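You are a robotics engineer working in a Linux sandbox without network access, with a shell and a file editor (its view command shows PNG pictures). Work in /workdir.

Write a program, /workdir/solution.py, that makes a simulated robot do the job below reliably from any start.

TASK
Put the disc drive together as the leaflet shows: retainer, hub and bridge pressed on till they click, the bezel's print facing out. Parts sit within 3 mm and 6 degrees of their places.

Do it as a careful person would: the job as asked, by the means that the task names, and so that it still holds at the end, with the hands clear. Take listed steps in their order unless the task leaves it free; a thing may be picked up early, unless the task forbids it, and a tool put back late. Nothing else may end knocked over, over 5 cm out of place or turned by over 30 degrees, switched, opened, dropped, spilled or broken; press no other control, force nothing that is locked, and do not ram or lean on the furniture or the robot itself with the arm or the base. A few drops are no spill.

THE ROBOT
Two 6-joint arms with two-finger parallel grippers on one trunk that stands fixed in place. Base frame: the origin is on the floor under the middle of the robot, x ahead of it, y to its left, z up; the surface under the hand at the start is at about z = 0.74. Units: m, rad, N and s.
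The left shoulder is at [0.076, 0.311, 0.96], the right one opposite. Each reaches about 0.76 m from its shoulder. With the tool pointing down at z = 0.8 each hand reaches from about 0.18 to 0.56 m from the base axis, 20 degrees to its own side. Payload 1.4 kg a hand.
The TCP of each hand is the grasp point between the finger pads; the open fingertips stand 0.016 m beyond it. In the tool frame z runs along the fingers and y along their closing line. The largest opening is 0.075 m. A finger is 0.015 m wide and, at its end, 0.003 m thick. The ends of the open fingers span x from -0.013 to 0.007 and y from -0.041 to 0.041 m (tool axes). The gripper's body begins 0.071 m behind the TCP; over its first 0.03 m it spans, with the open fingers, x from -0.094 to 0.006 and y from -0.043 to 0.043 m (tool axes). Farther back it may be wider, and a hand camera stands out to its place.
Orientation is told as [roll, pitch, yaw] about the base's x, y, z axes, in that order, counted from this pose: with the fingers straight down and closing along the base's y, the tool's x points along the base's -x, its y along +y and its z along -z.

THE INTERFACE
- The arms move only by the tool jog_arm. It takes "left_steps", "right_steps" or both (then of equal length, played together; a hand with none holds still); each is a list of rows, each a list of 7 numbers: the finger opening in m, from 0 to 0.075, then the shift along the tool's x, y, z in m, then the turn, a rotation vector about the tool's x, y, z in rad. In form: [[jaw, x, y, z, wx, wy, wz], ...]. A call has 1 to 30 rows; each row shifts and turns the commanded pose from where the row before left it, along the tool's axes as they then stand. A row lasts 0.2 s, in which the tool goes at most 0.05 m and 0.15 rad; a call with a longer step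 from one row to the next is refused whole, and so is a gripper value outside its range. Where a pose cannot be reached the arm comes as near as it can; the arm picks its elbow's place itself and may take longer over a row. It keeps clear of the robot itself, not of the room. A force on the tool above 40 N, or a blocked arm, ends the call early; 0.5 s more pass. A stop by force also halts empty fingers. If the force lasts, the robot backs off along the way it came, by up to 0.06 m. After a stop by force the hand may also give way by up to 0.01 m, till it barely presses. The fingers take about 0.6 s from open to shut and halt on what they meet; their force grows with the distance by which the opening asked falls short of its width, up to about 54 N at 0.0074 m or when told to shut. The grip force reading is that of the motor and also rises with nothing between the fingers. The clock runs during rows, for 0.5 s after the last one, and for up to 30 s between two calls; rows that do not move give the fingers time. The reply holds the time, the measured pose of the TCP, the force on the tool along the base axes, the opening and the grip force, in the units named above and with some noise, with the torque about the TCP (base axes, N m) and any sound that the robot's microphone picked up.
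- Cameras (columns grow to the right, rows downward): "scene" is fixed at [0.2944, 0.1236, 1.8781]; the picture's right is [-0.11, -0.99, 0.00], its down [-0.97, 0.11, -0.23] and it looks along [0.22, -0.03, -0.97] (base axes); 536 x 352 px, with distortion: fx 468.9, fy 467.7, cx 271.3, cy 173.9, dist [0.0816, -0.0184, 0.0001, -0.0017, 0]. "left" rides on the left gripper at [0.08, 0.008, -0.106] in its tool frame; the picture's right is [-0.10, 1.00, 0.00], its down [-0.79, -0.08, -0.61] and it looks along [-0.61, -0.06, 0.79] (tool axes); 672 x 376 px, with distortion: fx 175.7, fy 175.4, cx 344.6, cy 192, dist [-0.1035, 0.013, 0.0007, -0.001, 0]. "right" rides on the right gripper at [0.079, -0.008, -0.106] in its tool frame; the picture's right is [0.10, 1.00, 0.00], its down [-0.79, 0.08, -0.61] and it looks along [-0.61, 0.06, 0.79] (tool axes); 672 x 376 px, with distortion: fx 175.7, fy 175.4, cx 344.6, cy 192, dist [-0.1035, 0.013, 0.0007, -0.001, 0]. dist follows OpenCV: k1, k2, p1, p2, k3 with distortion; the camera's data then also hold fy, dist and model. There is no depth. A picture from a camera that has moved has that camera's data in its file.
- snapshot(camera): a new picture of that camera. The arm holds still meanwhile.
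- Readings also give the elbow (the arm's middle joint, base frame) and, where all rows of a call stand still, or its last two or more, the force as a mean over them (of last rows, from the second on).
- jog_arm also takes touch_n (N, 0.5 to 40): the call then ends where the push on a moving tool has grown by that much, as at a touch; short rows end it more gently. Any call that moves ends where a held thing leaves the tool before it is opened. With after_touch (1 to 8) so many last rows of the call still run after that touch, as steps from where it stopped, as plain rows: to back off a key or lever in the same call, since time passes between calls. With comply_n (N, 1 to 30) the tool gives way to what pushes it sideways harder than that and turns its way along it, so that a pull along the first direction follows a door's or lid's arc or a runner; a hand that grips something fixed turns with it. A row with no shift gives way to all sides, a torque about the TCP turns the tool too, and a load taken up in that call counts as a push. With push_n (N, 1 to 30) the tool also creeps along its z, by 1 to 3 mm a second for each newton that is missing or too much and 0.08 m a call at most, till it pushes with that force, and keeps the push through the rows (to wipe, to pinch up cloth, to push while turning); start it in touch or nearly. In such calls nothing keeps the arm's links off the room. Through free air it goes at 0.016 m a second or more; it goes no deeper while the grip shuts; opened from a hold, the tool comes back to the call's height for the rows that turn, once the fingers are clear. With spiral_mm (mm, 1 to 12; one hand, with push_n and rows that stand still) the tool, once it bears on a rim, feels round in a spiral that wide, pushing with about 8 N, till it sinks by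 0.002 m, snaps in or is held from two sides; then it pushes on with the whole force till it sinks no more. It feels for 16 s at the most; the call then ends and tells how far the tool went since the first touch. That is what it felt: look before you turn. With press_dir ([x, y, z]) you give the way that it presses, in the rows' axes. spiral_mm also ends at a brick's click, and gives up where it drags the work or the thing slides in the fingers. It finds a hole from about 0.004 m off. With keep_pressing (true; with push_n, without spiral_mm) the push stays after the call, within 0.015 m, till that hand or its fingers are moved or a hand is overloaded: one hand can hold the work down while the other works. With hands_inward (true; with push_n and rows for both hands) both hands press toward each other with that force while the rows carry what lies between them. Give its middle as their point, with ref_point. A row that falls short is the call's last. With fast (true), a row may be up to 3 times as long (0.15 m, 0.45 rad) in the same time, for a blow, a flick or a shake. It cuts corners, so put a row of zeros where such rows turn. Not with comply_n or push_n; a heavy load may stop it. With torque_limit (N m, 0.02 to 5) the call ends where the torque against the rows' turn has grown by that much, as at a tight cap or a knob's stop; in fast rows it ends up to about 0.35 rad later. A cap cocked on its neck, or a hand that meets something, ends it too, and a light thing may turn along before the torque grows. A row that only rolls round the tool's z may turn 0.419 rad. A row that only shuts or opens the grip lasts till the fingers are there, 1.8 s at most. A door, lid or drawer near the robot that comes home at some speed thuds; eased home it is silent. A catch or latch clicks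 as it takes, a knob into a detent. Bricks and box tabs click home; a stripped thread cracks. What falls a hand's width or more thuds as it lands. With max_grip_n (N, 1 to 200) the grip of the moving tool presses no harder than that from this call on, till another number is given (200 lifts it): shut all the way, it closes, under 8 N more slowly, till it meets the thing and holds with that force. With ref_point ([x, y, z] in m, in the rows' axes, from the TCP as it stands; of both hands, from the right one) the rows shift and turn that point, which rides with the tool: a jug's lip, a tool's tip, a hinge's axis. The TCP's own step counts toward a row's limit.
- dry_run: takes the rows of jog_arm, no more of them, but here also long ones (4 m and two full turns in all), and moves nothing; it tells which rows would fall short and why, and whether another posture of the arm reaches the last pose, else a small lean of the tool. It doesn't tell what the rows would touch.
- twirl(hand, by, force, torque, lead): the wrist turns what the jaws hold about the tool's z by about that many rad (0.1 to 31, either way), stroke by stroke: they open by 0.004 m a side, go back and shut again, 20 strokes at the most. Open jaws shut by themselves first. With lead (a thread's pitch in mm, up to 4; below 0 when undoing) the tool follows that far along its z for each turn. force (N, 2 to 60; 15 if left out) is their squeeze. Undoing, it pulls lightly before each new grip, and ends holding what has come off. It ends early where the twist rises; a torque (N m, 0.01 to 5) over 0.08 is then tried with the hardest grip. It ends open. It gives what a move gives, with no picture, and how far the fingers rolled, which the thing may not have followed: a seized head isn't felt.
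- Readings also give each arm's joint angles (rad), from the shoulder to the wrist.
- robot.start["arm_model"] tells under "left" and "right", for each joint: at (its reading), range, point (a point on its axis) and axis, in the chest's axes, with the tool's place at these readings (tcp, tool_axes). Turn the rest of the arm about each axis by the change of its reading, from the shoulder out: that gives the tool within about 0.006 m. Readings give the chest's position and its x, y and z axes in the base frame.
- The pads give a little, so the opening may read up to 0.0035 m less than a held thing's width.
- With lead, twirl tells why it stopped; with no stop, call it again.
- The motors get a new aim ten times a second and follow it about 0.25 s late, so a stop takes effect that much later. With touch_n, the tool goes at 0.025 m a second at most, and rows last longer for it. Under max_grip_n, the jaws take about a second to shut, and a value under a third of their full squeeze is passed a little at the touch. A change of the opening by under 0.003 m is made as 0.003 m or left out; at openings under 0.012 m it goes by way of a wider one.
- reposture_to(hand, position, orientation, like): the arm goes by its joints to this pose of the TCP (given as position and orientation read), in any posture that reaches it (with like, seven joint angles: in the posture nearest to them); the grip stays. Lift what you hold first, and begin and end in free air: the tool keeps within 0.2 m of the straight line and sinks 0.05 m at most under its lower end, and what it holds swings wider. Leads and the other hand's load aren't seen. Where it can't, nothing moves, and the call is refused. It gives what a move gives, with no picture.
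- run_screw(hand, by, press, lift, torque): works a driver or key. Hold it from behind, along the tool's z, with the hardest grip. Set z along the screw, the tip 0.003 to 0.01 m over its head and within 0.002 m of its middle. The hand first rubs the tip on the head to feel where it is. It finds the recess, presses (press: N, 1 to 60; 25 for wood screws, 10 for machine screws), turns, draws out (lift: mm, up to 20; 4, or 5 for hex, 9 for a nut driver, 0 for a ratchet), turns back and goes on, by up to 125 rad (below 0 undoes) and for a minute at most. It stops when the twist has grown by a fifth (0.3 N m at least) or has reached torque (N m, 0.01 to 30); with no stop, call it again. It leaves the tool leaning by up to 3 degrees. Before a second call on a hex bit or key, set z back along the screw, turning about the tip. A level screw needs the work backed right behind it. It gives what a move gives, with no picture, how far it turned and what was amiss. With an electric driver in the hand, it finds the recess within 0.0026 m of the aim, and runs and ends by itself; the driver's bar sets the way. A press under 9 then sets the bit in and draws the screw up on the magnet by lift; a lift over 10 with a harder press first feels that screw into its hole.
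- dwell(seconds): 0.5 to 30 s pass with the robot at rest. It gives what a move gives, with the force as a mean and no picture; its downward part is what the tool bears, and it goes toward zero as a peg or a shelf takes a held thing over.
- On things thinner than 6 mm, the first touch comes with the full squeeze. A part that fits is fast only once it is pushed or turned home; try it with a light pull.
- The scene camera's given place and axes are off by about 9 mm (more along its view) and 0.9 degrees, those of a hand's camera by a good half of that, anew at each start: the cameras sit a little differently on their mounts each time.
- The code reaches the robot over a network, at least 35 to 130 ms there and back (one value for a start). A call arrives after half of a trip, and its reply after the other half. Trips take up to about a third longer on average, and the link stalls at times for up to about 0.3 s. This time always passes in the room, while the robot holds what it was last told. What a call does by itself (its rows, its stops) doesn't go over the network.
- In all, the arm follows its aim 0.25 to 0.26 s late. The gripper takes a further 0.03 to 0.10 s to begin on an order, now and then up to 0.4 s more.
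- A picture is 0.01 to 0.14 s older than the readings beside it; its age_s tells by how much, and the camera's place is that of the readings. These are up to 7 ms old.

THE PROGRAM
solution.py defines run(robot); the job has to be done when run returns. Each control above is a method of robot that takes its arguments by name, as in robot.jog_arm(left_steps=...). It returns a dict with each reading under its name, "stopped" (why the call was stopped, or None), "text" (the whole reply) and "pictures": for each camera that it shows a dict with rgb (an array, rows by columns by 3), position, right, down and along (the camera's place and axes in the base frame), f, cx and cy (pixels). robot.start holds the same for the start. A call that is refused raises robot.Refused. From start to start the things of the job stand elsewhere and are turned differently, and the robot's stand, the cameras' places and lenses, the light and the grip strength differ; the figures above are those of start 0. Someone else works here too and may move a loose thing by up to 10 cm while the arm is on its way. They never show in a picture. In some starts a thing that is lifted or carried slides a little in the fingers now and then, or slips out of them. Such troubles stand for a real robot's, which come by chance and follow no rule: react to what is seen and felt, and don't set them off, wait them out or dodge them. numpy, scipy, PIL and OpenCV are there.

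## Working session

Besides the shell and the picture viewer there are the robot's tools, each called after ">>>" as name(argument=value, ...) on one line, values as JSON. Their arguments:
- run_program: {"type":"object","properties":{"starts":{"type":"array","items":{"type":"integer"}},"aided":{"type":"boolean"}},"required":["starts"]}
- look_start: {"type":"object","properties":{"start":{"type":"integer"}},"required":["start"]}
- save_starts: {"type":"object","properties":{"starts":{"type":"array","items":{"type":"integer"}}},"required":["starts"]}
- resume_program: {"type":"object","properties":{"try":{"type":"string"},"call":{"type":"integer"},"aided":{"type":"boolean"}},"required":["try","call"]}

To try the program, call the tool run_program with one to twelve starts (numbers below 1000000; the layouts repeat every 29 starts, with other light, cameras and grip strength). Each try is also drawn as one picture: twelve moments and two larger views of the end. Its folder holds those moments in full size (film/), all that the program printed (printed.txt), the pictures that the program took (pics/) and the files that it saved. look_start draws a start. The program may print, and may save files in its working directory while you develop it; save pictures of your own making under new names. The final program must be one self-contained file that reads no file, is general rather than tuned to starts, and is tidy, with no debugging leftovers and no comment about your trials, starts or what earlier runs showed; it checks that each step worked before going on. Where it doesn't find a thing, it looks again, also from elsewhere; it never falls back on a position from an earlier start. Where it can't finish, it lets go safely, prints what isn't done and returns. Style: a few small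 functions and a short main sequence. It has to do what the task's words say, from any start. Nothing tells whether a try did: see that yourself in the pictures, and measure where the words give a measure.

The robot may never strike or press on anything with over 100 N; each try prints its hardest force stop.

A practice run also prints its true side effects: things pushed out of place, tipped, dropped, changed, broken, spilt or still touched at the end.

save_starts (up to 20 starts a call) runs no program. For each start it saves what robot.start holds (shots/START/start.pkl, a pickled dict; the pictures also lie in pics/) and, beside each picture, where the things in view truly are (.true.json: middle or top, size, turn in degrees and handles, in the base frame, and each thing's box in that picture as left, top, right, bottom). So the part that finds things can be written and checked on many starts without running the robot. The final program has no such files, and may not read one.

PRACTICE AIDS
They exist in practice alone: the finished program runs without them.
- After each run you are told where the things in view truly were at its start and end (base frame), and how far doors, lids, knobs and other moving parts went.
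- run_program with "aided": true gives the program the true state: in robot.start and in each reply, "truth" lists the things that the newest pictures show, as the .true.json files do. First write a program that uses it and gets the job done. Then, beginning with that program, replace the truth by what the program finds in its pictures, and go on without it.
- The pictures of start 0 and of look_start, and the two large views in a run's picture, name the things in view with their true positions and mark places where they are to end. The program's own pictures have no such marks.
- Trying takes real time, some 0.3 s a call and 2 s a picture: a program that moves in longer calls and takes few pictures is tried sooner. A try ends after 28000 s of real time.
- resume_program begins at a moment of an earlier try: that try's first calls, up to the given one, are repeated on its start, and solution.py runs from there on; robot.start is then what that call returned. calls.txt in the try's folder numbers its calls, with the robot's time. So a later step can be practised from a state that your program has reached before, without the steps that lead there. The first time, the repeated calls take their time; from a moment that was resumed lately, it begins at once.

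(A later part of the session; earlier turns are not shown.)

```bash
cd /workdir && cat vis.py && cat models.py
```

```text
import numpy as np, cv2
from scipy.spatial import ConvexHull
from scipy.spatial.transform import Rotation
MM=1e-3;GAMMA=[1.0]
def turn(v):
    return cv2.Rodrigues(np.array(v,float))[0]
def pose(p=(0,0,0),R=None):
    T=np.eye(4);T[:3,3]=p
    if R is not None:T[:3,:3]=R
    return T
def inv(T): return pose(-T[:3,:3].T@T[:3,3],T[:3,:3].T)
def apply(T,P): return np.asarray(P,float)@T[:3,:3].T+T[:3,3]
def unit(v): return v/(np.linalg.norm(v,axis=-1,keepdims=True)+1e-12)
def rotvec(R): return Rotation.from_matrix(R[:3,:3]).as_rotvec()
def flat(x,y,z,yaw=0): return pose((x,y,z),turn((0,0,yaw)))
def step(x): return pose(x[:3],turn(x[3:]))
def box(x0,x1,y0,y1,z0,z1,colour):
    return [(x,y,z) for x in (x0,x1) for y in (y0,y1) for z in (z0,z1)],colour
def drum(x,y,z0,z1,r,colour,r1=None):
    a=np.linspace(0,2*np.pi,12 if r<4 else 28,endpoint=False)
    return [(x+k*np.cos(t),y+k*np.sin(t),z) for t in a for z,k in ((z0,r),(z1,r1 or r))],colour
class Shape:
    def __init__(s,*solids,spacing=2.0):
        s.solids=[];edges=[]
        for k,(v,colour) in enumerate(solids):
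            v=np.array(v,float)*MM;h=ConvexHull(v);c=v.mean(0)
            s.solids.append((np.unique(h.equations.round(7),axis=0),c,np.linalg.norm(v-c,axis=1).max(),np.array(colour,float)))
            for f,g in ((f,g) for f,ns in enumerate(h.neighbors) for g in ns if f<g):
                n1,n2=h.equations[[f,g],:3]
                if n1@n2<0.9999:
                    i,j=np.intersect1d(h.simplices[f],h.simplices[g]);a,b=v[i],v[j];L=np.linalg.norm(b-a);n=int(np.ceil(L/MM/spacing))
                    edges+=[np.r_[a+(b-a)*(t+0.5)/n,(b-a)/n,n1,n2,k,i,j,(t+.5)/n] for t in range(n)]
        e=np.array(edges);s.points,s.along,s.n1,s.n2,s.src=e[:,:3],e[:,3:6],e[:,6:9],e[:,9:12],e[:,12:]
    def cast(s,o,rays,depth,colour):
        for planes,c,r,col in s.solids:
            t=rays@(c-o);i=np.flatnonzero(((c-o)@(c-o)-t*t<r*r)&(t-r<depth))
            if not len(i):continue
            d=rays[i]@planes[:,:3].T+1e-12;t=-(planes[:,:3]@o+planes[:,3])/d
            enter=np.where(d<0,t,-1);f=enter.argmax(1);t0=enter.max(1)
            hit=(t0>0)&(t0<np.where(d>0,t,9).min(1))&(t0<depth[i])
            depth[i[hit]]=t0[hit];colour[i[hit]]=col*(0.5+0.5*np.maximum(planes[f[hit],2:3],0))
class View:
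    def __init__(s,d):
        u,_,v=np.linalg.svd(np.array([d['right'],d['down'],d['along']],float).T)
        s.told=pose(d['position'],u@v);s.pose=s.told.copy()
        s.f=np.array([d['f'],d['fy']]);s.c=np.array([d['cx'],d['cy']]);s.dist=np.array(d['dist'],float);s.rgb=d['rgb']
        s.img=cv2.GaussianBlur((s.rgb.astype(np.float32)/255)**GAMMA[0],(0,0),0.5)
    def pixels(s,Q):
        z=np.maximum(Q[...,2],1e-3);x,y=Q[...,0]/z,Q[...,1]/z;r=np.minimum(x*x+y*y,20);k1,k2,p1,p2,_=s.dist
        g=1+k1*r+k2*r*r
        return np.stack([x*g+2*p1*x*y+p2*(r+2*x*x),y*g+p1*(r+2*y*y)+2*p2*x*y],-1)*s.f+s.c
    def inside(s,uv,m=2):
        return ((uv>m)&(uv<np.array(s.rgb.shape[1::-1])-1-m)).all(-1)
def cast(scene,rays):
    "scene: (shape, pose in camera)"
    depth=np.full(len(rays),9.);colour=np.full((len(rays),3),np.nan)
    for shape,T in scene:
        shape.cast(inv(T)[:3,3],rays@T[:3,:3],depth,colour)
    return depth,colour
def outline(view,shape,T,others):
    look=shape.points-inv(T)[:3,3];a=(look*shape.n1).sum(1)<0;b=(look*shape.n2).sum(1)<0
    i=np.flatnonzero((a!=b)|(a&((shape.n1*shape.n2).sum(1)<0.75)))
    Q=apply(T,shape.points[i]);ok=view.inside(view.pixels(Q))&(Q[:,2]>0.02);i,Q=i[ok],Q[ok]
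    t=shape.along[i]@T[:3,:3].T;uv=view.pixels(Q);d=view.pixels(Q+t/2)-view.pixels(Q-t/2);length=np.linalg.norm(d,axis=1)
    n=unit(d[:,::-1]*[1,-1]);side=unit(np.cross(Q,t))*1e-4
    side=side*(0.7/(((view.pixels(Q+side)-uv)*n).sum(1)+1e-9))[:,None]
    depth,col=cast([(shape,T)]+list(others),unit(np.r_[Q,Q-side,Q+side]));m=len(Q)
    lo,hi=col[m:2*m]/255,col[2*m:]/255
    ok=(depth[:m]>np.linalg.norm(Q,axis=1)-0.3*MM)&~(np.linalg.norm(hi-lo,axis=1)<0.08)&~(np.isnan(lo[:,0])&np.isnan(hi[:,0]))
    return [v[ok] for v in (i,uv,n,np.minimum(length,3),lo,hi)]
def profiles(view,uv,n,lo,hi,reach):
    s=np.arange(-reach-2.5,reach+2.6,0.5);at=(uv[:,None]+s[:,None]*n[:,None]).astype(np.float32)
    t=(n[:,None,::-1]*[0.7,-0.7]).astype(np.float32)
    I=sum(cv2.remap(view.img,at+k*t,None,cv2.INTER_CUBIC,borderMode=cv2.BORDER_REPLICATE) for k in (-1,1))/2
    g=I[:,6:-4]-I[:,4:-6];I=np.maximum(I,0)**(1/GAMMA[0]);level=cv2.blur(I.mean(2),(41,1))[:,5:-5,None]+0.03;g=g/level**(GAMMA[0]-0.5)/GAMMA[0]
    want=np.where(np.isnan(hi[:,None]),I[:,10:],hi[:,None])-np.where(np.isnan(lo[:,None]),I[:,:-10],lo[:,None])
    sure=np.isfinite(hi+lo)[:,:1]|(np.linalg.norm(want,axis=2)>0.35)
    like=likeness(I[:,2:-8],lo[:,None])*likeness(I[:,8:-2],hi[:,None])
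    return np.maximum(np.where(sure,(g*unit(want)).sum(2),np.linalg.norm(g,axis=2)),0),0.3+0.7*like
def likeness(seen,colour):
    d=np.nan_to_num(np.log((seen+0.1)/(colour+0.1)));m=d.mean(-1)
    return np.exp(-0.5*((m/0.6)**2+d.var(-1)/0.2**2))
def peaks(g,reach):
    g,like=g
    a,b,c=g[:,:-2],g[:,1:-1],g[:,2:]
    top=(b>a)&(b>=c)
    at=np.arange(-reach+0.5,reach-0.4,0.5)+0.25*np.clip((c-a)/np.maximum(2*b-a-c,1e-6),-1,1)
    return at,top*like[:,1:-1]*b*b/(b*b+0.05**2)
def jac(view,shape,T,i,uv,n):
    P=shape.points[i];Q=apply(T,P)
    g=np.stack([((view.pixels(Q+1e-5*T[:3,k])-uv)*n).sum(1)*1e5 for k in range(3)],1)
    return np.c_[g,np.cross(P,g)]
def fit(view,shape,T0,B,others=(),reach=12,rounds=3,debug=None,x0=0):
    "T0: pose in camera; B: 6 x k spread, in the shape's axes"
    rng=np.random.default_rng(0);k=B.shape[1];x=np.zeros(k)+x0
    for it in range(rounds):
        T=T0@step(B@x)
        i,uv,n,w,lo,hi=outline(view,shape,T,others)
        if len(i)<8:return T0,0,np.eye(k)
        R=reach if it==0 else max(3,reach//3) if it==1 else 3
        g=profiles(view,uv,n,lo,hi,R);Jm=jac(view,shape,T,i,uv,n)@B;at,strength=peaks(g,R);dx=np.zeros(k)
        if R>3:
            sub=rng.permutation(len(i))[:400];Js=Jm[sub]
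            C=np.linalg.inv(np.eye(k)+Js.T@Js/len(sub)/(R/2.5)**2)
            for blur in np.geomspace(R/5,0.7,4):
                table=cv2.GaussianBlur(strength[sub],(0,1),2*blur,borderType=cv2.BORDER_CONSTANT)*5*blur
                table=np.minimum(table,1)*w[sub,None]/w[sub].sum();table[:,[0,-1]]=0
                X=dx+rng.standard_normal((1500,k))@np.linalg.cholesky(C).T;X[0]=dx
                col=np.clip((2*(X@Js.T+R)-0.5).astype(int),0,table.shape[1]-1)
                sc=table[np.arange(len(sub)),col].sum(1)-0.003*((x+X)**2).sum(1)
                best=X[np.argsort(-sc)[:30]];dx=best[:3].mean(0) if blur>0.8 else best[0];C=(best-dx).T@(best-dx)/30+0.05*C
        for sigma in (1.5,1.2,1,0.8,0.6,0.6)[2*(it==rounds-1):]:
            now=Jm@dx;like=strength*np.exp(-0.5*((at-now[:,None])/sigma)**2)
            j=like.argmax(1);r=np.arange(len(j));target=at[r,j];l=like[r,j];W=w*l/(like.sum(1)+0.15)*strength[r,j]
            H=Jm.T@(Jm*W[:,None])+np.eye(k);dx=np.linalg.solve(H,Jm.T@(W*target)-x)
        x=x+dx
    if debug is not None:debug.update(i=i,uv=uv+n*(Jm@dx)[:,None],n=n,obs=uv+n*target[:,None],W=W,l=l,x=x,w=w,s=strength[r,j])
    return T0@step(B@x),(w*l).sum()/w.sum(),H
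def adj(T):
    "spread about T's origin and axes -> spread in the outer frame"
    R=T[:3,:3];A=np.zeros((6,6));A[:3,:3]=A[3:,3:]=R;A[:3,3:]=np.cross(T[:3,3],R.T).T
    return A
def overlay(view,dbgs,z=3,crop=None,g=0.6):
    im=cv2.resize((255*(view.rgb[...,::-1]/255.)**g).astype(np.uint8),None,fx=z,fy=z,interpolation=cv2.INTER_CUBIC)
    for d in dbgs:
        for p,l in zip(d['uv'],d.get('l',np.ones(len(d['uv'])))):
            cv2.circle(im,tuple((((p+.5)*z-.5)*16).round().astype(int)),12,(0,255,0) if l>0.3 else (0,0,255),-1,cv2.LINE_AA,4)
    if crop:
        uv=np.vstack([d['uv'] for d in dbgs]);c=(uv.min(0)+uv.max(0))/2*z
        im=cv2.getRectSubPix(im,crop,tuple(float(round(a))+.5 for a in c))
    return np.ascontiguousarray(im[::-1,::-1])
def seek(view,shape,T0,B,others=(),reach=12,tries=6,good=0.55,debug=None):
    best=None;rng=np.random.default_rng(1)
    for t in range(tries):
        d={};r=fit(view,shape,T0,B,others,reach,4,d,x0=rng.standard_normal(B.shape[1])*(t>0))
        if best is None or r[1]>best[0][1]:best=r,d
        if best[0][1]>good:break
    if debug is not None:debug.update(best[1])
    return best[0]
from vis import *
BLACK=(55,52,54);STEEL=(110,110,110);BRASS=(170,140,65);WHITE=(205,205,195);HOLE=(20,20,20);AIR=(np.nan,)*3
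FP=dict(hx=75,hy=107,floor=3,wall=21,ix=72,iy=104,tx=63,ty0=-7,ty1=19,tz=46,pinx=68,piny=6,pinz=54,pinr=1.5,sx=60,sy0=-104,sy1=-91.5,sy2=-88.5,sz=21,
  px=40,py0=-10,py1=78,pz=21,pr=1.5,gy=-57,g0=-36,g1=-10,g2=19,gz0=15,gz1=20,gz2=33,b0=4,b1=8,b2=12,br=4,mx=-59,my=-57,mz=8,mr=5.5,
  cx0=43,cx1=63,cy0=-73,cy1=-43,cz=4.5,wx0=49,wx1=57,wy0=-65,wy1=-51,wz=9)
def frame(p):
    g=type('P',(),p)
    s=[box(-g.hx,g.hx,-g.hy,g.hy,0,g.floor,BLACK),box(-g.hx,g.hx,g.iy,g.hy,g.floor,g.wall,BLACK)]
    def post(x,y,z0,z1,r):
        v,c=drum(x,y,z0,z1-r*0.8,r,STEEL);return v+drum(x,y,z1,z1,r*0.4,STEEL)[0][::2],c
    for k in (-1,1):
        s+=[box(k*g.ix,k*g.hx,-g.hy,g.hy,g.floor,g.wall,BLACK),box(k*g.tx,k*g.hx,g.ty0,g.ty1,g.floor,g.tz,BLACK),post(k*g.pinx,g.piny,g.tz,g.pinz,g.pinr),
            box(k*g.sx,k*g.ix,-g.hy,g.sy0,g.floor,g.sz,BLACK),box(k*g.sx,k*g.ix,g.sy1,g.sy2,g.floor,g.sz,BLACK),
            post(k*g.px,g.py0,g.floor,g.pz,g.pr),post(k*g.px,g.py1,g.floor,g.pz,g.pr)]
    for x,b,z in ((g.g0,g.b0,g.gz0),(g.g1,g.b1,g.gz1),(g.g2,g.b2,g.gz2)):
        s+=[drum(x,g.gy,g.floor,b,g.br,BLACK),post(x,g.gy,b,z,g.pr)]
    s+=[drum(g.mx,g.my,g.floor,g.mz,g.mr,BRASS),box(g.cx0,g.cx1,g.cy0,g.cy1,g.floor,g.cz,(45,85,50)),box(g.wx0,g.wx1,g.wy0,g.wy1,g.cz,g.wz,WHITE)]
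    return s
DARK=(45,45,45)
GP=dict(tx=7,tz=16,ty=2.5,ti=0,fx=-8,kx=7,ky=21,kz=-55,ox=7,oy=23.5,oz=-71,iy=3,hx=-48,hz=-36,hy=1.5,ey=3,ex=-80,
        taby=-33,tabz=-67,cary=-5,carz=-79,carx=4,ry=41,rx=-6,rz0=-73,rz1=-86,cr=28.5,cx=-44)
def gripper(p,jaw):
    g=type('P',(),p);s=[]
    for k in (-1,1):
        f=lambda *v:([(x,k*(y+jaw/2),z) for x,y,z in v],DARK)
        s+=[f((g.tx,g.ti,g.tz),(g.tx,g.ty,g.tz),(g.fx,g.ti,g.tz),(g.fx,g.ty,g.tz),(g.kx,g.ky,g.kz),(g.ox,g.oy,g.oz),(g.ox,g.iy,g.oz),(g.hx,g.hy,g.hz),(g.hx,14,g.hz),(g.hx,g.iy,g.oz),(g.hx,g.oy,g.oz)),
            f((g.hx,g.hy,g.hz),(g.hx,14,g.hz),(g.hx,g.iy,g.oz),(g.hx,g.oy,g.oz),(g.ex,g.ey,-62),(g.ex,g.oy-1,-62),(-94,g.iy,g.oz),(-94,g.oy,g.oz))]
    s+=[box(-25,g.ox,jaw/2+g.taby,jaw/2+5,g.oz,g.tabz,DARK),box(g.carx-26,g.carx,jaw/2+g.taby,jaw/2+g.cary,g.carz,g.oz,DARK),box(-80,g.rx,-g.ry,g.ry,g.rz1,g.rz0,DARK),
        box(-80,-14,-35,35,-93,g.rz1,DARK),drum(g.cx,0,-170,-93,g.cr,DARK)]
    return s
MOUNT={'left':pose((.0795,.008,-.106),turn([-0.4969,-0.5479,1.6014])),'right':pose((.0795,-.008,-.106),turn([-0.5348,-0.4843,1.4153]))}
LV=[16,0,-18,-36,-57,-69]
GP=dict(ax=0,az=0,xn=7,xf0=-8,xf1=-20,xf2=-33,xf3=-46,xf4=-72,xf5=-94,yi0=.5,yi1=.8,yi2=1.2,yi3=2,yi4=3,yi5=3.5,yo0=2.5,yo1=5.5,yo2=9.5,yo3=17,yo4=23.5,yo5=24,z4=-52,z5=-67,z6=-69,
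   taby=-32.8,tabz=-65,carz=-79,carx=4,ry=42.5,ry2=42.5,rx=-5,rz0=-71.2,rz1=-84.7)
def gripper(p,jaw,m):
    g=type('P',(),p);s=[];Z=LV[:4]+[g.z4,g.z5]
    for k in (-1,1):
        ring=lambda i:[(x+k*m*g.ax,k*(y+jaw/2),k*m*g.az+(g.z6 if i==5 and k==m else Z[i])) for x in (g.xn,p[f'xf{i}']) for y in (p[f'yi{i}'],p[f'yo{i}'])]
        s+=[(ring(i)+ring(i+1),DARK) for i in range(5)]
    s+=[box(-25,g.xn,m*(jaw/2+g.taby),m*(jaw/2+5),g.z6,g.tabz,DARK),box(g.carx-26,g.carx,m*(jaw/2+g.taby),m*(jaw/2-5),g.carz,g.z6,DARK),box(g.rx-12,g.rx,-m*g.ry,m*g.ry2,g.rz1,g.rz0,DARK)]
    return s
BODY=Shape(box(-85,-16,-46,46,-100,-73,DARK),box(-16,-8,-46,46,-100,-86,DARK),drum(-44,0,-170,-93,31,DARK))
GP=dict(ax=0,az=0,xn0=7,xn1=7,xn2=7,xn3=7,xn4=7,xf0=-8,xf1=-30,xf2=-62,xf3=-94,yi0=.3,yi1=1,yi2=3,yi3=4,yo0=2,yo1=8,yo2=23.5,yo3=24,yo4=24,z0=16,z1=-13,z2=-52,z3=-66,z4=-70,
   taby=-33.5,tabz=-64.5,carz=-79,carx=4,ry=42,ry2=42,rx=-5,rz0=-71.2,rz1=-84.7)
def gripper(p,jaw,m):
    g=type('P',(),p);s=[]
    for k in (-1,1):
        def ring(i):
            j=4 if i==3 and k==m else i
            return [(x+k*m*g.ax,k*(y+jaw/2),k*m*g.az+p[f'z{j}']) for x in (p[f'xn{j}'],p[f'xf{i}']) for y in (p[f'yi{i}'],p[f'yo{j}'])]
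        s+=[(ring(i)+ring(i+1),DARK) for i in range(3)]
    s+=[box(g.xn4-32,g.xn4,m*(jaw/2+g.taby),m*(jaw/2+5),g.z4,g.tabz,DARK),box(g.carx-26,g.carx,m*(jaw/2+g.taby),m*(jaw/2-5),g.carz,g.z4,DARK),box(g.rx-12,g.rx,-m*g.ry,m*g.ry2,g.rz1,g.rz0,DARK)]
    return s
TIN=(125,122,118);SLATE=(70,70,76);SILVER=(135,135,135);ORANGE=(190,100,35);BLUE=(40,100,170);RED=(170,45,40);YELLOW=(195,160,45);GREY=(125,128,130)
def decal(x,y,z,r,c): return drum(x,y,z-0.5,z+0.05,r,c)
DP=dict(hx=50,hy=55,t=2,px=40,py=45,pr=2.7,sy=-29,sr=12,sz=14,bx=15,by0=3,by1=33,bz=16,lx=7.5,ly=18,ox=8,oy=53,fx=19,fy0=-6,fy1=50,fs=2.7,fz=9,mx=34,my0=8,my1=30,mr=5,mz=7)
def deck(p):
    g=type('P',(),p)
    s=[box(-g.hx,g.hx,-g.hy,g.hy,0,g.t,TIN),drum(0,g.sy,g.t,g.sz,g.sr,(130,125,100)),drum(0,g.sy,g.sz,22,1.5,STEEL),box(-g.bx,g.bx,g.by0,g.by1,g.t,g.bz,SLATE),
       box(-g.lx,g.lx,g.ly-g.lx,g.ly+g.lx,g.bz,g.bz+1,BLACK),decal(0,g.ly,g.bz+1,3,BLUE),box(-g.ox,g.ox,g.by1,g.oy,g.t,g.t+.3,(170,105,45))]
    s+=[([(g.mx+x,z,g.mz+y) for x,y,z in drum(0,0,g.my0,g.my1,g.mr,0)[0]],(130,125,100))]
    for k in (-1,1):
        s+=[decal(k*g.px,j*g.py,g.t,g.pr,AIR) for j in (-1,1)]+[box(k*g.fx-g.fs,k*g.fx+g.fs,y-g.fs,y+g.fs,g.t,g.fz,(35,35,35)) for y in (g.fy0,g.fy1)]
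    return s
BP=dict(hx=75,hy=19,t=8,r=11,cy=0,px=68,py=0,pr=2.2)
def bridge(p):
    g=type('P',(),p)
    return [box(-g.hx,g.hx,-g.hy,g.hy,0,g.t,(80,78,80)),decal(0,g.cy,g.t,g.r,AIR)]+[decal(k*g.px,g.py,g.t,g.pr,HOLE) for k in (-1,1)]
ZP=dict(hx=70,hy=5,t=28,bx0=44,bx1=58,bz0=6,bz1=12,lx=64,lz0=22,lz1=24)
def bezel(p):
    g=type('P',(),p)
    return [box(-g.hx,g.hx,-g.hy,g.hy,0,g.t,(160,160,160)),box(g.bx0,g.bx1,-g.hy-.1,-g.hy+1,g.bz0,g.bz1,(60,140,240)),box(-g.lx,g.lx,-g.hy-.1,-g.hy+1,g.lz0,g.lz1,(70,70,70))]
def gear(p,c):
    g=type('P',(),p);return [drum(0,0,0,g.t,g.r,c),drum(0,0,g.t,g.h,g.pr,c),decal(0,0,g.h,g.hr,HOLE)]
def damper(p,c):
    g=type('P',(),p);return [drum(0,0,0,g.h,g.r,c)]+[decal(0,0,g.h,g.hr,HOLE)]*(c!=RED)
def hub(p):
    g=type('P',(),p);return [drum(0,0,0,g.t,g.r,BLACK),drum(0,0,g.t,g.h,g.r0,BRASS,g.r1)]
def clamp(p):
    g=type('P',(),p);return [drum(0,0,0,g.t,g.r0,(120,120,115)),drum(0,0,g.t,g.h,g.r,WHITE),decal(0,0,g.h,g.r1,AIR)]
PARTS={'laser deck':(deck,DP,['hy']),'clamp bridge':(bridge,BP,['hx']),'front bezel':(bezel,ZP,['hx']),
 'white gear':(lambda p:gear(p,WHITE),dict(t=4,r=16,h=14,pr=7,hr=2.2),[]),'yellow gear':(lambda p:gear(p,YELLOW),dict(t=4,r=18,h=14,pr=7,hr=2.2),[]),'grey gear':(lambda p:gear(p,GREY),dict(t=4,r=21,h=14,pr=7,hr=2.2),[]),
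 'orange damper':(lambda p:damper(p,ORANGE),dict(h=11,r=7,hr=2.2),[]),'blue damper':(lambda p:damper(p,BLUE),dict(h=11,r=7,hr=2.2),[]),'red gear retainer':(lambda p:damper(p,RED),dict(h=11,r=7,hr=2),['hr']),
 'black spindle hub':(hub,dict(t=9,r=14,h=13,r0=7.5,r1=5),[]),'white disc clamp':(clamp,dict(t=8,r0=9,h=17,r=16,r1=9),[])}
```

```bash
cd /workdir && cat t4.py t6.py ba.py cam.py plot.py; ls shots/0 shots/0/pics; python3 -c "
import json
for t in json.load(open('shots/0/pics/000_scene.true.json'))[:30] if isinstance(json.load(open('shots/0/pics/000_scene.true.json')),list) else [json.load(open('shots/0/pics/000_scene.true.json'))]: print(t)
" | cut -c1-3000
```

```text
from ba import *;from plot import *;import pickle,time
np.set_printoptions(precision=2,suppress=True,linewidth=150)
G={};Bf=lambda T:adj(inv(T))@np.diag([.003,.003,.006]+[.0055]*3)
def add(d,side,jaw,tag):
    T0=inv(MOUNT[side]);g=G.setdefault((tag,side),dict(T0=T0,B=Bf(T0),obs=[]));g['obs'].append({'view':View(d),'key':(jaw,1 if side=='left' else -1),'with':[BODY]})
for s in range(40):
    d=pickle.load(open(f'shots/{s}/start.pkl','rb'))
    for side in MOUNT: add(d['pictures'][side],side,75,s)
for s in [15,19]:
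    st,log=pickle.load(open(f'runs/007_start{s}/log.pkl','rb'))
    for l in log[:8]+log[10:12]:add(l[3]['pictures'][l[1]],l[1],round(l[2][l[1]+'_grip_width']*1e3),s)
P=GP
for rep in range(3):
    for g in G.values():
        o=g['obs'][0];d={};seek(o['view'],Shape(*gripper(P,*o['key'])),g['T0'],g['B'],[],reach=28,debug=d,good=.45);g['x']=d['x']
    for wide in [(4,3,2),(3,2,1.5),(2,1,1)][rep]:P=adjust2(gripper,P,list(G.values()),iters=3,wide=wide,verbose=False,fixed=['xf3','carz']+['ax','az']*(rep<2))
pickle.dump((P,{k:g['T0']@step(g['B']@g['x']) for k,g in G.items()}),open('gp.pkl','wb'))
X=np.array([g['x'] for g in G.values()]);print(X[::2].mean(0),X[1::2].mean(0),X.std(0));print(np.sort([g['obs'][0]['q'] for g in G.values()])[::6])
for key in [(15,'left'),(19,'right')]:
    g=G[key]
    for o in g['obs']:
        T0=g['T0']@step(g['B']@g['x']);T,q,H=fit(o['view'],Shape(*gripper(P,*o['key'])),T0,g['B'],[(BODY,T0)],reach=3,rounds=2)
        print(key,o['key'],(apply(inv(T0)@T,[0,0,.016])-[0,0,.016])*1e3,rotvec(inv(T0)@T)*1e3,round(q,2))
obs=[G[5,'left']['obs'][0],G[5,'right']['obs'][0],G[15,'left']['obs'][3],G[15,'right']['obs'][3]]
grid([overlay(o['view'],[o['d']],2.6,(800,560)) for o in obs],2)
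from ba import *;from plot import *;import pickle,time
np.set_printoptions(precision=1,suppress=True,linewidth=150)
FP.update(hx=74.5,hy=106.6,floor=3.8,wall=21,ix=71,iy=103.3,tx=62,ty0=-7.8,ty1=19.4,tz=45.8,sx=58,sy0=-102.6,sy1=-91.1,sy2=-87.1,sz=21,gy=-56,b0=5,b1=9.8,b2=14.5,br=5,mx=-58.4,my=-56,mz=10.2,mr=4.5,cx0=43,cx1=62.7,cy0=-70.8,cy1=-41,cz=5,wx0=49.6,wx1=56.8,wy0=-62.5,wy1=-49.2,wz=9.7,py1=80,pz=22,gz0=20,gz1=25,gz2=36)
F=Shape(*frame(FP));GPf,MT=pickle.load(open('gp.pkl','rb'));views=[]
for s in (15,19):
    st,log=pickle.load(open(f'runs/007_start{s}/log.pkl','rb'));t=st['truth'][0];W=flat(*t['centre'][:2],0.741,np.radians(t['yaw']))
    for side in MOUNT:
        G=Shape(*gripper(GPf,75,1 if side=='left' else -1));oth=[(G,MT[s,side]),(BODY,MT[s,side])];corr=np.zeros(6)
        for ps in range(2):
            res=[]
            for i,l in enumerate(log):
                if l[1]!=side or i<10:continue
                v=View(l[3]['pictures'][side]);v.pose=v.told@inv(MOUNT[side])@inv(MT[s,side])
                C0=pose(v.pose[:3,3]+corr[:3],turn(corr[3:])@v.pose[:3,:3]);T0=inv(C0)@W
                T,q,H=seek(v,F,T0,adj(inv(T0))@np.diag([.006]*3+[[.04,.015][ps]]*3),oth,reach=20,tries=3)
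                C=W@inv(T);res.append(np.r_[C[:3,3]-v.pose[:3,3],rotvec(C@inv(v.pose)),q])
                if ps and q>.5:v.true=C;views.append((s,side,v,oth,st['truth'],l[2],l[4]))
            res=np.array(res);corr=np.median(res[res[:,6]>0.5,:6],0)
        print(s,side,corr*1e3,res[res[:,6]>0.5,:6].std(0)*1e3,(res[:,6]*100).astype(int))
pickle.dump(views,open('views.pkl','wb'))
ims=[]
for n,(make,P,fixed) in PARTS.items():
    obs=[];S=Shape(*make(P))
    for s,side,v,oth,truth,_,_ in views:
        W=flat(*truth[0]['centre'][:2],0.741,np.radians(truth[0]['yaw']))
        for t in truth:
            if t['name']!=n or t['tilt']>2:continue
            T0=inv(v.true)@flat(*t['centre'][:2],t['foot_top_z'][0],np.radians(t['yaw']))
            if np.linalg.norm(T0[:3,3])>(0.27 if len(P)>7 else 0.21) or not v.inside(v.pixels(T0[:3,3]),20):continue
            B=np.diag([.002,.002,.001,.01,.01,.02]);o2=oth+[(F,inv(v.true)@W)]
            d={};T,q,H=fit(v,S,T0,B,o2,reach=6,debug=d)
            if q>0.35:obs.append(dict(T0=T0,B=B,x=d['x'],obs=[dict(view=v,others=o2)]))
    print(n,len(obs),end=': ')
    if not obs:continue
    import io,contextlib
    with contextlib.redirect_stdout(io.StringIO()):P=adjust2(make,P,obs,fixed,wide=2,iters=3,verbose=False)
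    P=adjust2(make,P,obs,fixed,iters=5,verbose=False);print('   q',np.percentile([g['obs'][0]['q'] for g in obs],[0,25,50,100]).round(2).tolist())
    g=min(obs,key=lambda g:np.linalg.norm(g['T0'][:3,3])-g['obs'][0]['q']*.2);ims.append(overlay(g['obs'][0]['view'],[g['obs'][0]['d']],2.5 if len(P)>7 else 5,(400,330)))
grid(ims,4)
from models import *
def points(solids,src):
    V=[np.array(v,float)*MM for v,c in solids];off=np.cumsum([0]+[len(v) for v in V]);V=np.vstack(V)
    k=src[:,0].astype(int);a=V[off[k]+src[:,1].astype(int)];b=V[off[k]+src[:,2].astype(int)]
    return a+(b-a)*src[:,3:]
def adjust(make,P,obs,fixed=(),iters=6,sig=3.0,reach=3,verbose=True):
    "obs: dicts view,T,B(fn of T),others; Schur-eliminated poses"
    P=dict(P);names=[n for n in P if n not in fixed]
    for it in range(iters):
        SD={}
        for key in set(o.get('key',()) for o in obs):
            S=Shape(*make(P,*key));base=points(make(P,*key),S.src)
            SD[key]=S,np.stack([(points(make({**P,n:P[n]+0.01},*key),S.src)-base)*100 for n in names],2)
        A=np.eye(len(names))/sig**2;b=np.zeros(len(names));qs=[]
        for o in obs:
            S,D=SD[o.get('key',())];d={};B=o['B'](o['T']);o['Tf'],q,H=fit(o['view'],S,o['T'],B,o.get('others',()),reach=reach,rounds=1 if reach==3 else 2,debug=d);o['d']=d;o['q']=q;qs.append(q)
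            if not d:continue
            if not o.get('anchor'):o['T']=o['Tf']
            uv=o['view'].pixels(apply(o['Tf'],S.points[d['i']]))
            J6=jac(o['view'],S,o['Tf'],d['i'],uv,d['n']);Jp=np.einsum('ij,ijk->ik',J6[:,:3],D[d['i']]);Jx=J6@B;W=d['W'][:,None]
            r=((d['obs']-uv)*d['n']).sum(1);X=Jp.T@(W*Jx)
            A+=Jp.T@(W*Jp)-X@np.linalg.solve(H,X.T);b+=Jp.T@(W[:,0]*r)
        dx=np.linalg.solve(A,b)
        for n,v in zip(names,dx):P[n]+=float(v)
        if verbose:print(it,np.mean(qs).round(3),np.abs(dx).max().round(2))
    sd=np.sqrt(np.diag(np.linalg.inv(A)))
    print(' '.join(f'{n}={P[n]:.2f}'+('?' if s>0.3 else '') for n,s in zip(names,sd)))
    return P
def adjust2(make,P,groups,fixed=(),wide=1,iters=6,sig=2.0,verbose=True):
    "groups: dict(T0,B,x,obs=[dict(view,key,others,pre)]) with one shared pose"
    P=dict(P);names=[n for n in P if n not in fixed]
    for it in range(iters):
        SD={}
        for key in set(o.get('key',()) for g in groups for o in g['obs']):
            S=Shape(*make(P,*key));base=points(make(P,*key),S.src)
            SD[key]=S,np.stack([(points(make({**P,n:P[n]+0.01},*key),S.src)-base)*100 for n in names],2)
        A=np.eye(len(names))/sig**2;b=np.zeros(len(names));qs=[]
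        for g in groups:
            B=g['B'];k=B.shape[1];H=np.eye(k);X=np.zeros((len(names),k));bx=-g['x'].copy()
            for o in g['obs']:
                T=o.get('pre',np.eye(4))@g['T0']@step(B@g['x'])
                S,D=SD[o.get('key',())];d=match(o['view'],S,T,[(s,T) for s in o.get('with',())]+o.get('others',[]),wide);o['d']=d;o['q']=q=d.get('q',0);qs.append(q)
                if not d:continue
                J6=jac(o['view'],S,T,d['i'],d['uv'],d['n']);Jp=np.einsum('ij,ijk->ik',J6[:,:3],D[d['i']]);Jx=J6@B
                r=((d['obs']-d['uv'])*d['n']).sum(1);W=(d['w']*d['s']**2/(1+(r/0.7/wide)**2))[:,None]
                X+=Jp.T@(W*Jx);H+=Jx.T@(W*Jx);bx+=Jx.T@(W[:,0]*r);A+=Jp.T@(W*Jp);b+=Jp.T@(W[:,0]*r)
            A-=X@np.linalg.solve(H,X.T);b-=X@np.linalg.solve(H,bx);g['s']=(H,X,bx)
        dx=np.linalg.solve(A,b)
        for g in groups:H,X,bx=g['s'];g['x']=g['x']+np.linalg.solve(H,bx-X.T@dx)
        for n,v in zip(names,dx):P[n]+=float(v)
        if verbose and (it%4==0 or it==iters-1):print(it,np.mean(qs).round(3),np.abs(dx).max().round(2))
    sd=np.sqrt(np.diag(np.linalg.inv(A)))
    print(' '.join(f'{n}={P[n]:.2f}'+('?' if s>0.3 else '') for n,s in zip(names,sd)))
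    return P

def match(view,S,T,others,sig):
    i,uv,n,w,lo,hi=outline(view,S,T,others);R=int(max(3,2.5*sig))
    if len(i)<5:return {}
    at,st=peaks(profiles(view,uv,n,lo,hi,R),R);like=st*np.exp(-.5*(at/sig)**2);j=like.argmax(1);r=np.arange(len(j));l=st[r,j]*np.exp(-.5*(at[r,j]/.6)**2)
    return dict(i=i,uv=uv,n=n,w=w,obs=uv+n*at[r,j][:,None],s=st[r,j],l=l,q=(l*w).sum()/w.sum())
import numpy as np,cv2,json
class Cam:
    def __init__(s,d):
        s.p=np.array(d['position'],float);s.R=np.array([d['right'],d['down'],d['along']],float).T
        u,_,v=np.linalg.svd(s.R);s.R=u@v
        s.K=np.array([[d['f'],0,d['cx']],[0,d['fy'],d['cy']],[0,0,1.]]);s.d=np.array(d['dist'],float);s.rgb=d.get('rgb')
    def proj(s,P):
        Q=(np.atleast_2d(P)-s.p)@s.R
        return cv2.projectPoints(Q,np.zeros(3),np.zeros(3),s.K,s.d)[0][:,0]
    def ray(s,uv):
        n=cv2.undistortPointsIter(np.array(uv,float).reshape(-1,1,2),s.K,s.d,None,None,(3,100,1e-8))[:,0]
        r=np.c_[n,np.ones(len(n))]@s.R.T
        return r/np.linalg.norm(r,axis=1)[:,None]
    def onz(s,uv,z):
        r=s.ray(uv);return s.p+r*((z-s.p[2])/r[:,2])[:,None]
def tri(obs):
    A=np.zeros((3,3));b=np.zeros(3)
    for c,uv in obs:
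        r=c.ray(uv)[0];M=np.eye(3)-np.outer(r,r);A+=M;b+=M@c.p
    return np.linalg.solve(A,b)
def fproj(c,P):
    Q=(P-c.p)@c.R;x=Q[...,0]/Q[...,2];y=Q[...,1]/Q[...,2];r=x*x+y*y;k1,k2,p1,p2,_=c.d
    g=1+k1*r+k2*r*r
    u=(x*g+2*p1*x*y+p2*(r+2*x*x))*c.K[0,0]+c.K[0,2];v=(y*g+p1*(r+2*y*y)+2*p2*x*y)*c.K[1,1]+c.K[1,2]
    u=np.where(Q[...,2]<0.005,-1000,u)
    return np.clip(np.stack([u,v],-1),-1e4,1e4).astype(np.float32)
def lookat(c,P,size,n=260,asp=1):
    "virtual upright pinhole view on P, size m wide"
    z=P-c.p;z/=np.linalg.norm(z);x=np.cross(z,[0,0,1]);x/=np.linalg.norm(x);y=np.cross(z,x)
    a,b=np.meshgrid(np.linspace(-.5,.5,n)*size,np.linspace(-.5,.5,int(n*asp))*size*asp)
    return cv2.remap(np.ascontiguousarray(c.rgb[...,::-1]),fproj(c,P+a[...,None]*x+b[...,None]*y),None,cv2.INTER_CUBIC)
gam=lambda im,g=0.7:(255*(im/255.)**g).astype(np.uint8)
def ortho(c,o,yaw,z,hx,hy,s=4,g=0.55,step=10):
    "top view in object axes, s px per mm"
    a,b=np.meshgrid(np.arange(-hx*s,hx*s+1)/s/1e3,-np.arange(-hy*s,hy*s+1)/s/1e3);cs,sn=np.cos(yaw),np.sin(yaw)
    P=np.dstack([o[0]+a*cs-b*sn,o[1]+a*sn+b*cs,a*0+z])
    im=gam(cv2.remap(np.ascontiguousarray(c.rgb[...,::-1]),fproj(c,P),None,cv2.INTER_CUBIC),g)
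    for x in range(-hx//step*step,hx+1,step):
        for y in range(-hy//step*step,hy+1,step): cv2.circle(im,(int((x+hx)*s),int((hy-y)*s)),2 if x%50==0 and y%50==0 else 1,(0,0,255),-1)
    return im
import numpy as np,cv2
COL=[(200,0,0),(0,0,220),(0,150,0),(0,150,220),(180,0,180),(120,120,0),(0,0,0)]
def panel(series,title='',w=400,h=300,line=True):
    im=np.full((h,w,3),255,np.uint8)
    X=np.concatenate([s[0] for s in series]);Y=np.concatenate([s[1] for s in series])
    x0,x1,y0,y1=np.nanmin(X),np.nanmax(X),np.nanmin(Y),np.nanmax(Y);x1+=1e-9;y1+=1e-9
    f=lambda x,y:(int(40+(x-x0)/(x1-x0)*(w-50)),int(h-20-(y-y0)/(y1-y0)*(h-40)))
    def ticks(a,b):
        st=10**np.floor(np.log10((b-a)/4));st*=[k for k in (1,2,5,10) if (b-a)/(st*k)<8][0]
        return np.arange(np.ceil(a/st),np.floor(b/st)+1)*st
    for x in ticks(x0,x1): cv2.line(im,f(x,y0),f(x,y1),(225,)*3);cv2.putText(im,f'{x:g}',(f(x,y0)[0]-8,h-5),0,0.35,(0,0,0))
    for y in ticks(y0,y1): cv2.line(im,f(x0,y),f(x1,y),(225,)*3);cv2.putText(im,f'{y:g}',(2,f(x0,y)[1]+4),0,0.35,(0,0,0))
    for i,(x,y) in enumerate(series):
        P=[f(a,b) for a,b in zip(x,y) if np.isfinite(a+b)]
        if line:cv2.polylines(im,[np.array(P)],False,COL[i%7],1,cv2.LINE_AA)
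        for p in P:cv2.circle(im,p,2,COL[i%7],-1)
    cv2.putText(im,title,(45,14),0,0.45,(0,0,0))
    return im
def grid(ims,n,f='v/b.png'):
    ims=list(ims)
    while len(ims)%n:ims.append(np.zeros_like(ims[0]))
    cv2.imwrite(f,np.vstack([np.hstack(ims[i:i+n]) for i in range(0,len(ims),n)]))
shots/0:
pics
start.pkl

shots/0/pics:
000_left.json
000_left.png
000_left.true.json
000_right.json
000_right.png
000_right.true.json
000_scene.json
000_scene.png
000_scene.true.json
{'time_s': 0.0, 'things': [{'name': 'drive frame', 'centre': [0.634, -0.019, 0.768], 'size': [0.15, 0.214, 0.054], 'yaw': -89.0, 'tilt': 0, 'foot_top_z': [0.741, 0.795], 'box': [275, 91, 348, 182]}, {'name': 'orange damper', 'centre': [0.448, -0.024, 0.747], 'size': [0.014, 0.014, 0.011], 'yaw': -49.0, 'tilt': 11, 'foot_top_z': [0.739, 0.754], 'box': [319, 205, 325, 212]}, {'name': 'orange damper', 'centre': [0.47, 0.12, 0.747], 'size': [0.014, 0.014, 0.011], 'yaw': 56.0, 'tilt': 0, 'foot_top_z': [0.741, 0.752], 'box': [259, 203, 266, 209]}, {'name': 'blue damper', 'centre': [0.501, 0.201, 0.747], 'size': [0.014, 0.014, 0.011], 'yaw': -97.0, 'tilt': 0, 'foot_top_z': [0.741, 0.752], 'box': [225, 194, 232, 200]}, {'name': 'blue damper', 'centre': [0.553, 0.112, 0.747], 'size': [0.014, 0.014, 0.011], 'yaw': -164.0, 'tilt': 0, 'foot_top_z': [0.741, 0.752], 'box': [259, 170, 265, 176]}, {'name': 'white gear', 'centre': [0.628, -0.211, 0.748], 'size': [0.033, 0.032, 0.014], 'yaw': 176.0, 'tilt': 0, 'foot_top_z': [0.741, 0.755], 'box': [379, 125, 394, 138]}, {'name': 'yellow gear', 'centre': [0.493, -0.214, 0.748], 'size': [0.037, 0.035, 0.014], 'yaw': -45.0, 'tilt': 0, 'foot_top_z': [0.741, 0.755], 'box': [388, 175, 404, 191]}, {'name': 'grey gear', 'centre': [0.476, -0.113, 0.748], 'size': [0.043, 0.041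, 0.014], 'yaw': 113.0, 'tilt': 0, 'foot_top_z': [0.741, 0.755], 'box': [347, 184, 366, 203]}, {'name': 'laser deck', 'centre': [0.681, 0.14, 0.752], 'size': [0.1, 0.11, 0.022], 'yaw': -8.0, 'tilt': 0, 'foot_top_z': [0.741, 0.763], 'box': [224, 106, 268, 145]}, {'name': 'white disc clamp', 'centre': [0.616, -0.147, 0.75], 'size': [0.032, 0.032, 0.017], 'yaw': -52.0, 'tilt': 0, 'foot_top_z': [0.741, 0.758], 'box': [356, 130, 369, 143]}, {'name': 'front bezel', 'centre': [0.702, -0.255, 0.755], 'size': [0.14, 0.01, 0.028], 'yaw': 64.0, 'tilt': 0, 'foot_top_z': [0.741, 0.769], 'box': [373, 87, 429, 112]}, {'name': 'red gear retainer', 'centre': [0.417, -0.157, 0.745], 'size': [0.014, 0.014, 0.011], 'yaw': -68.0, 'tilt': 0, 'foot_top_z': [0.74, 0.751], 'box': [375, 213, 381, 219]}, {'name': 'black spindle hub', 'centre': [0.379, 0.16, 0.746], 'size': [0.028, 0.027, 0.013], 'yaw': -156.0, 'tilt': 0, 'foot_top_z': [0.74, 0.753], 'box': [244, 240, 256, 251]}, {'name': 'clamp bridge', 'centre': [0.323, -0.228, 0.744], 'size': [0.15, 0.038, 0.008], 'yaw': 52.0, 'tilt': 0, 'foot_top_z': [0.74, 0.748], 'box': [382, 228, 448, 276]}, {'name': 'white caddy', 'centre': [0.41, 0.395, 0.756], 'size': [0.195, 0.37, 0.032], 'yaw': -90.0, 'tilt': 0, 'foot_top_z': [0.74, 0.772], 'box': [102, 163, 197, 331]}, {'name': 'red lens brush', 'centre': [0.565, 0.555, 0.79], 'size': [0.024, 0.024, 0.101], 'yaw': 90.0, 'tilt': 0, 'foot_top_z': [0.74, 0.841], 'box': [59, 176, 86, 193]}]}
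```

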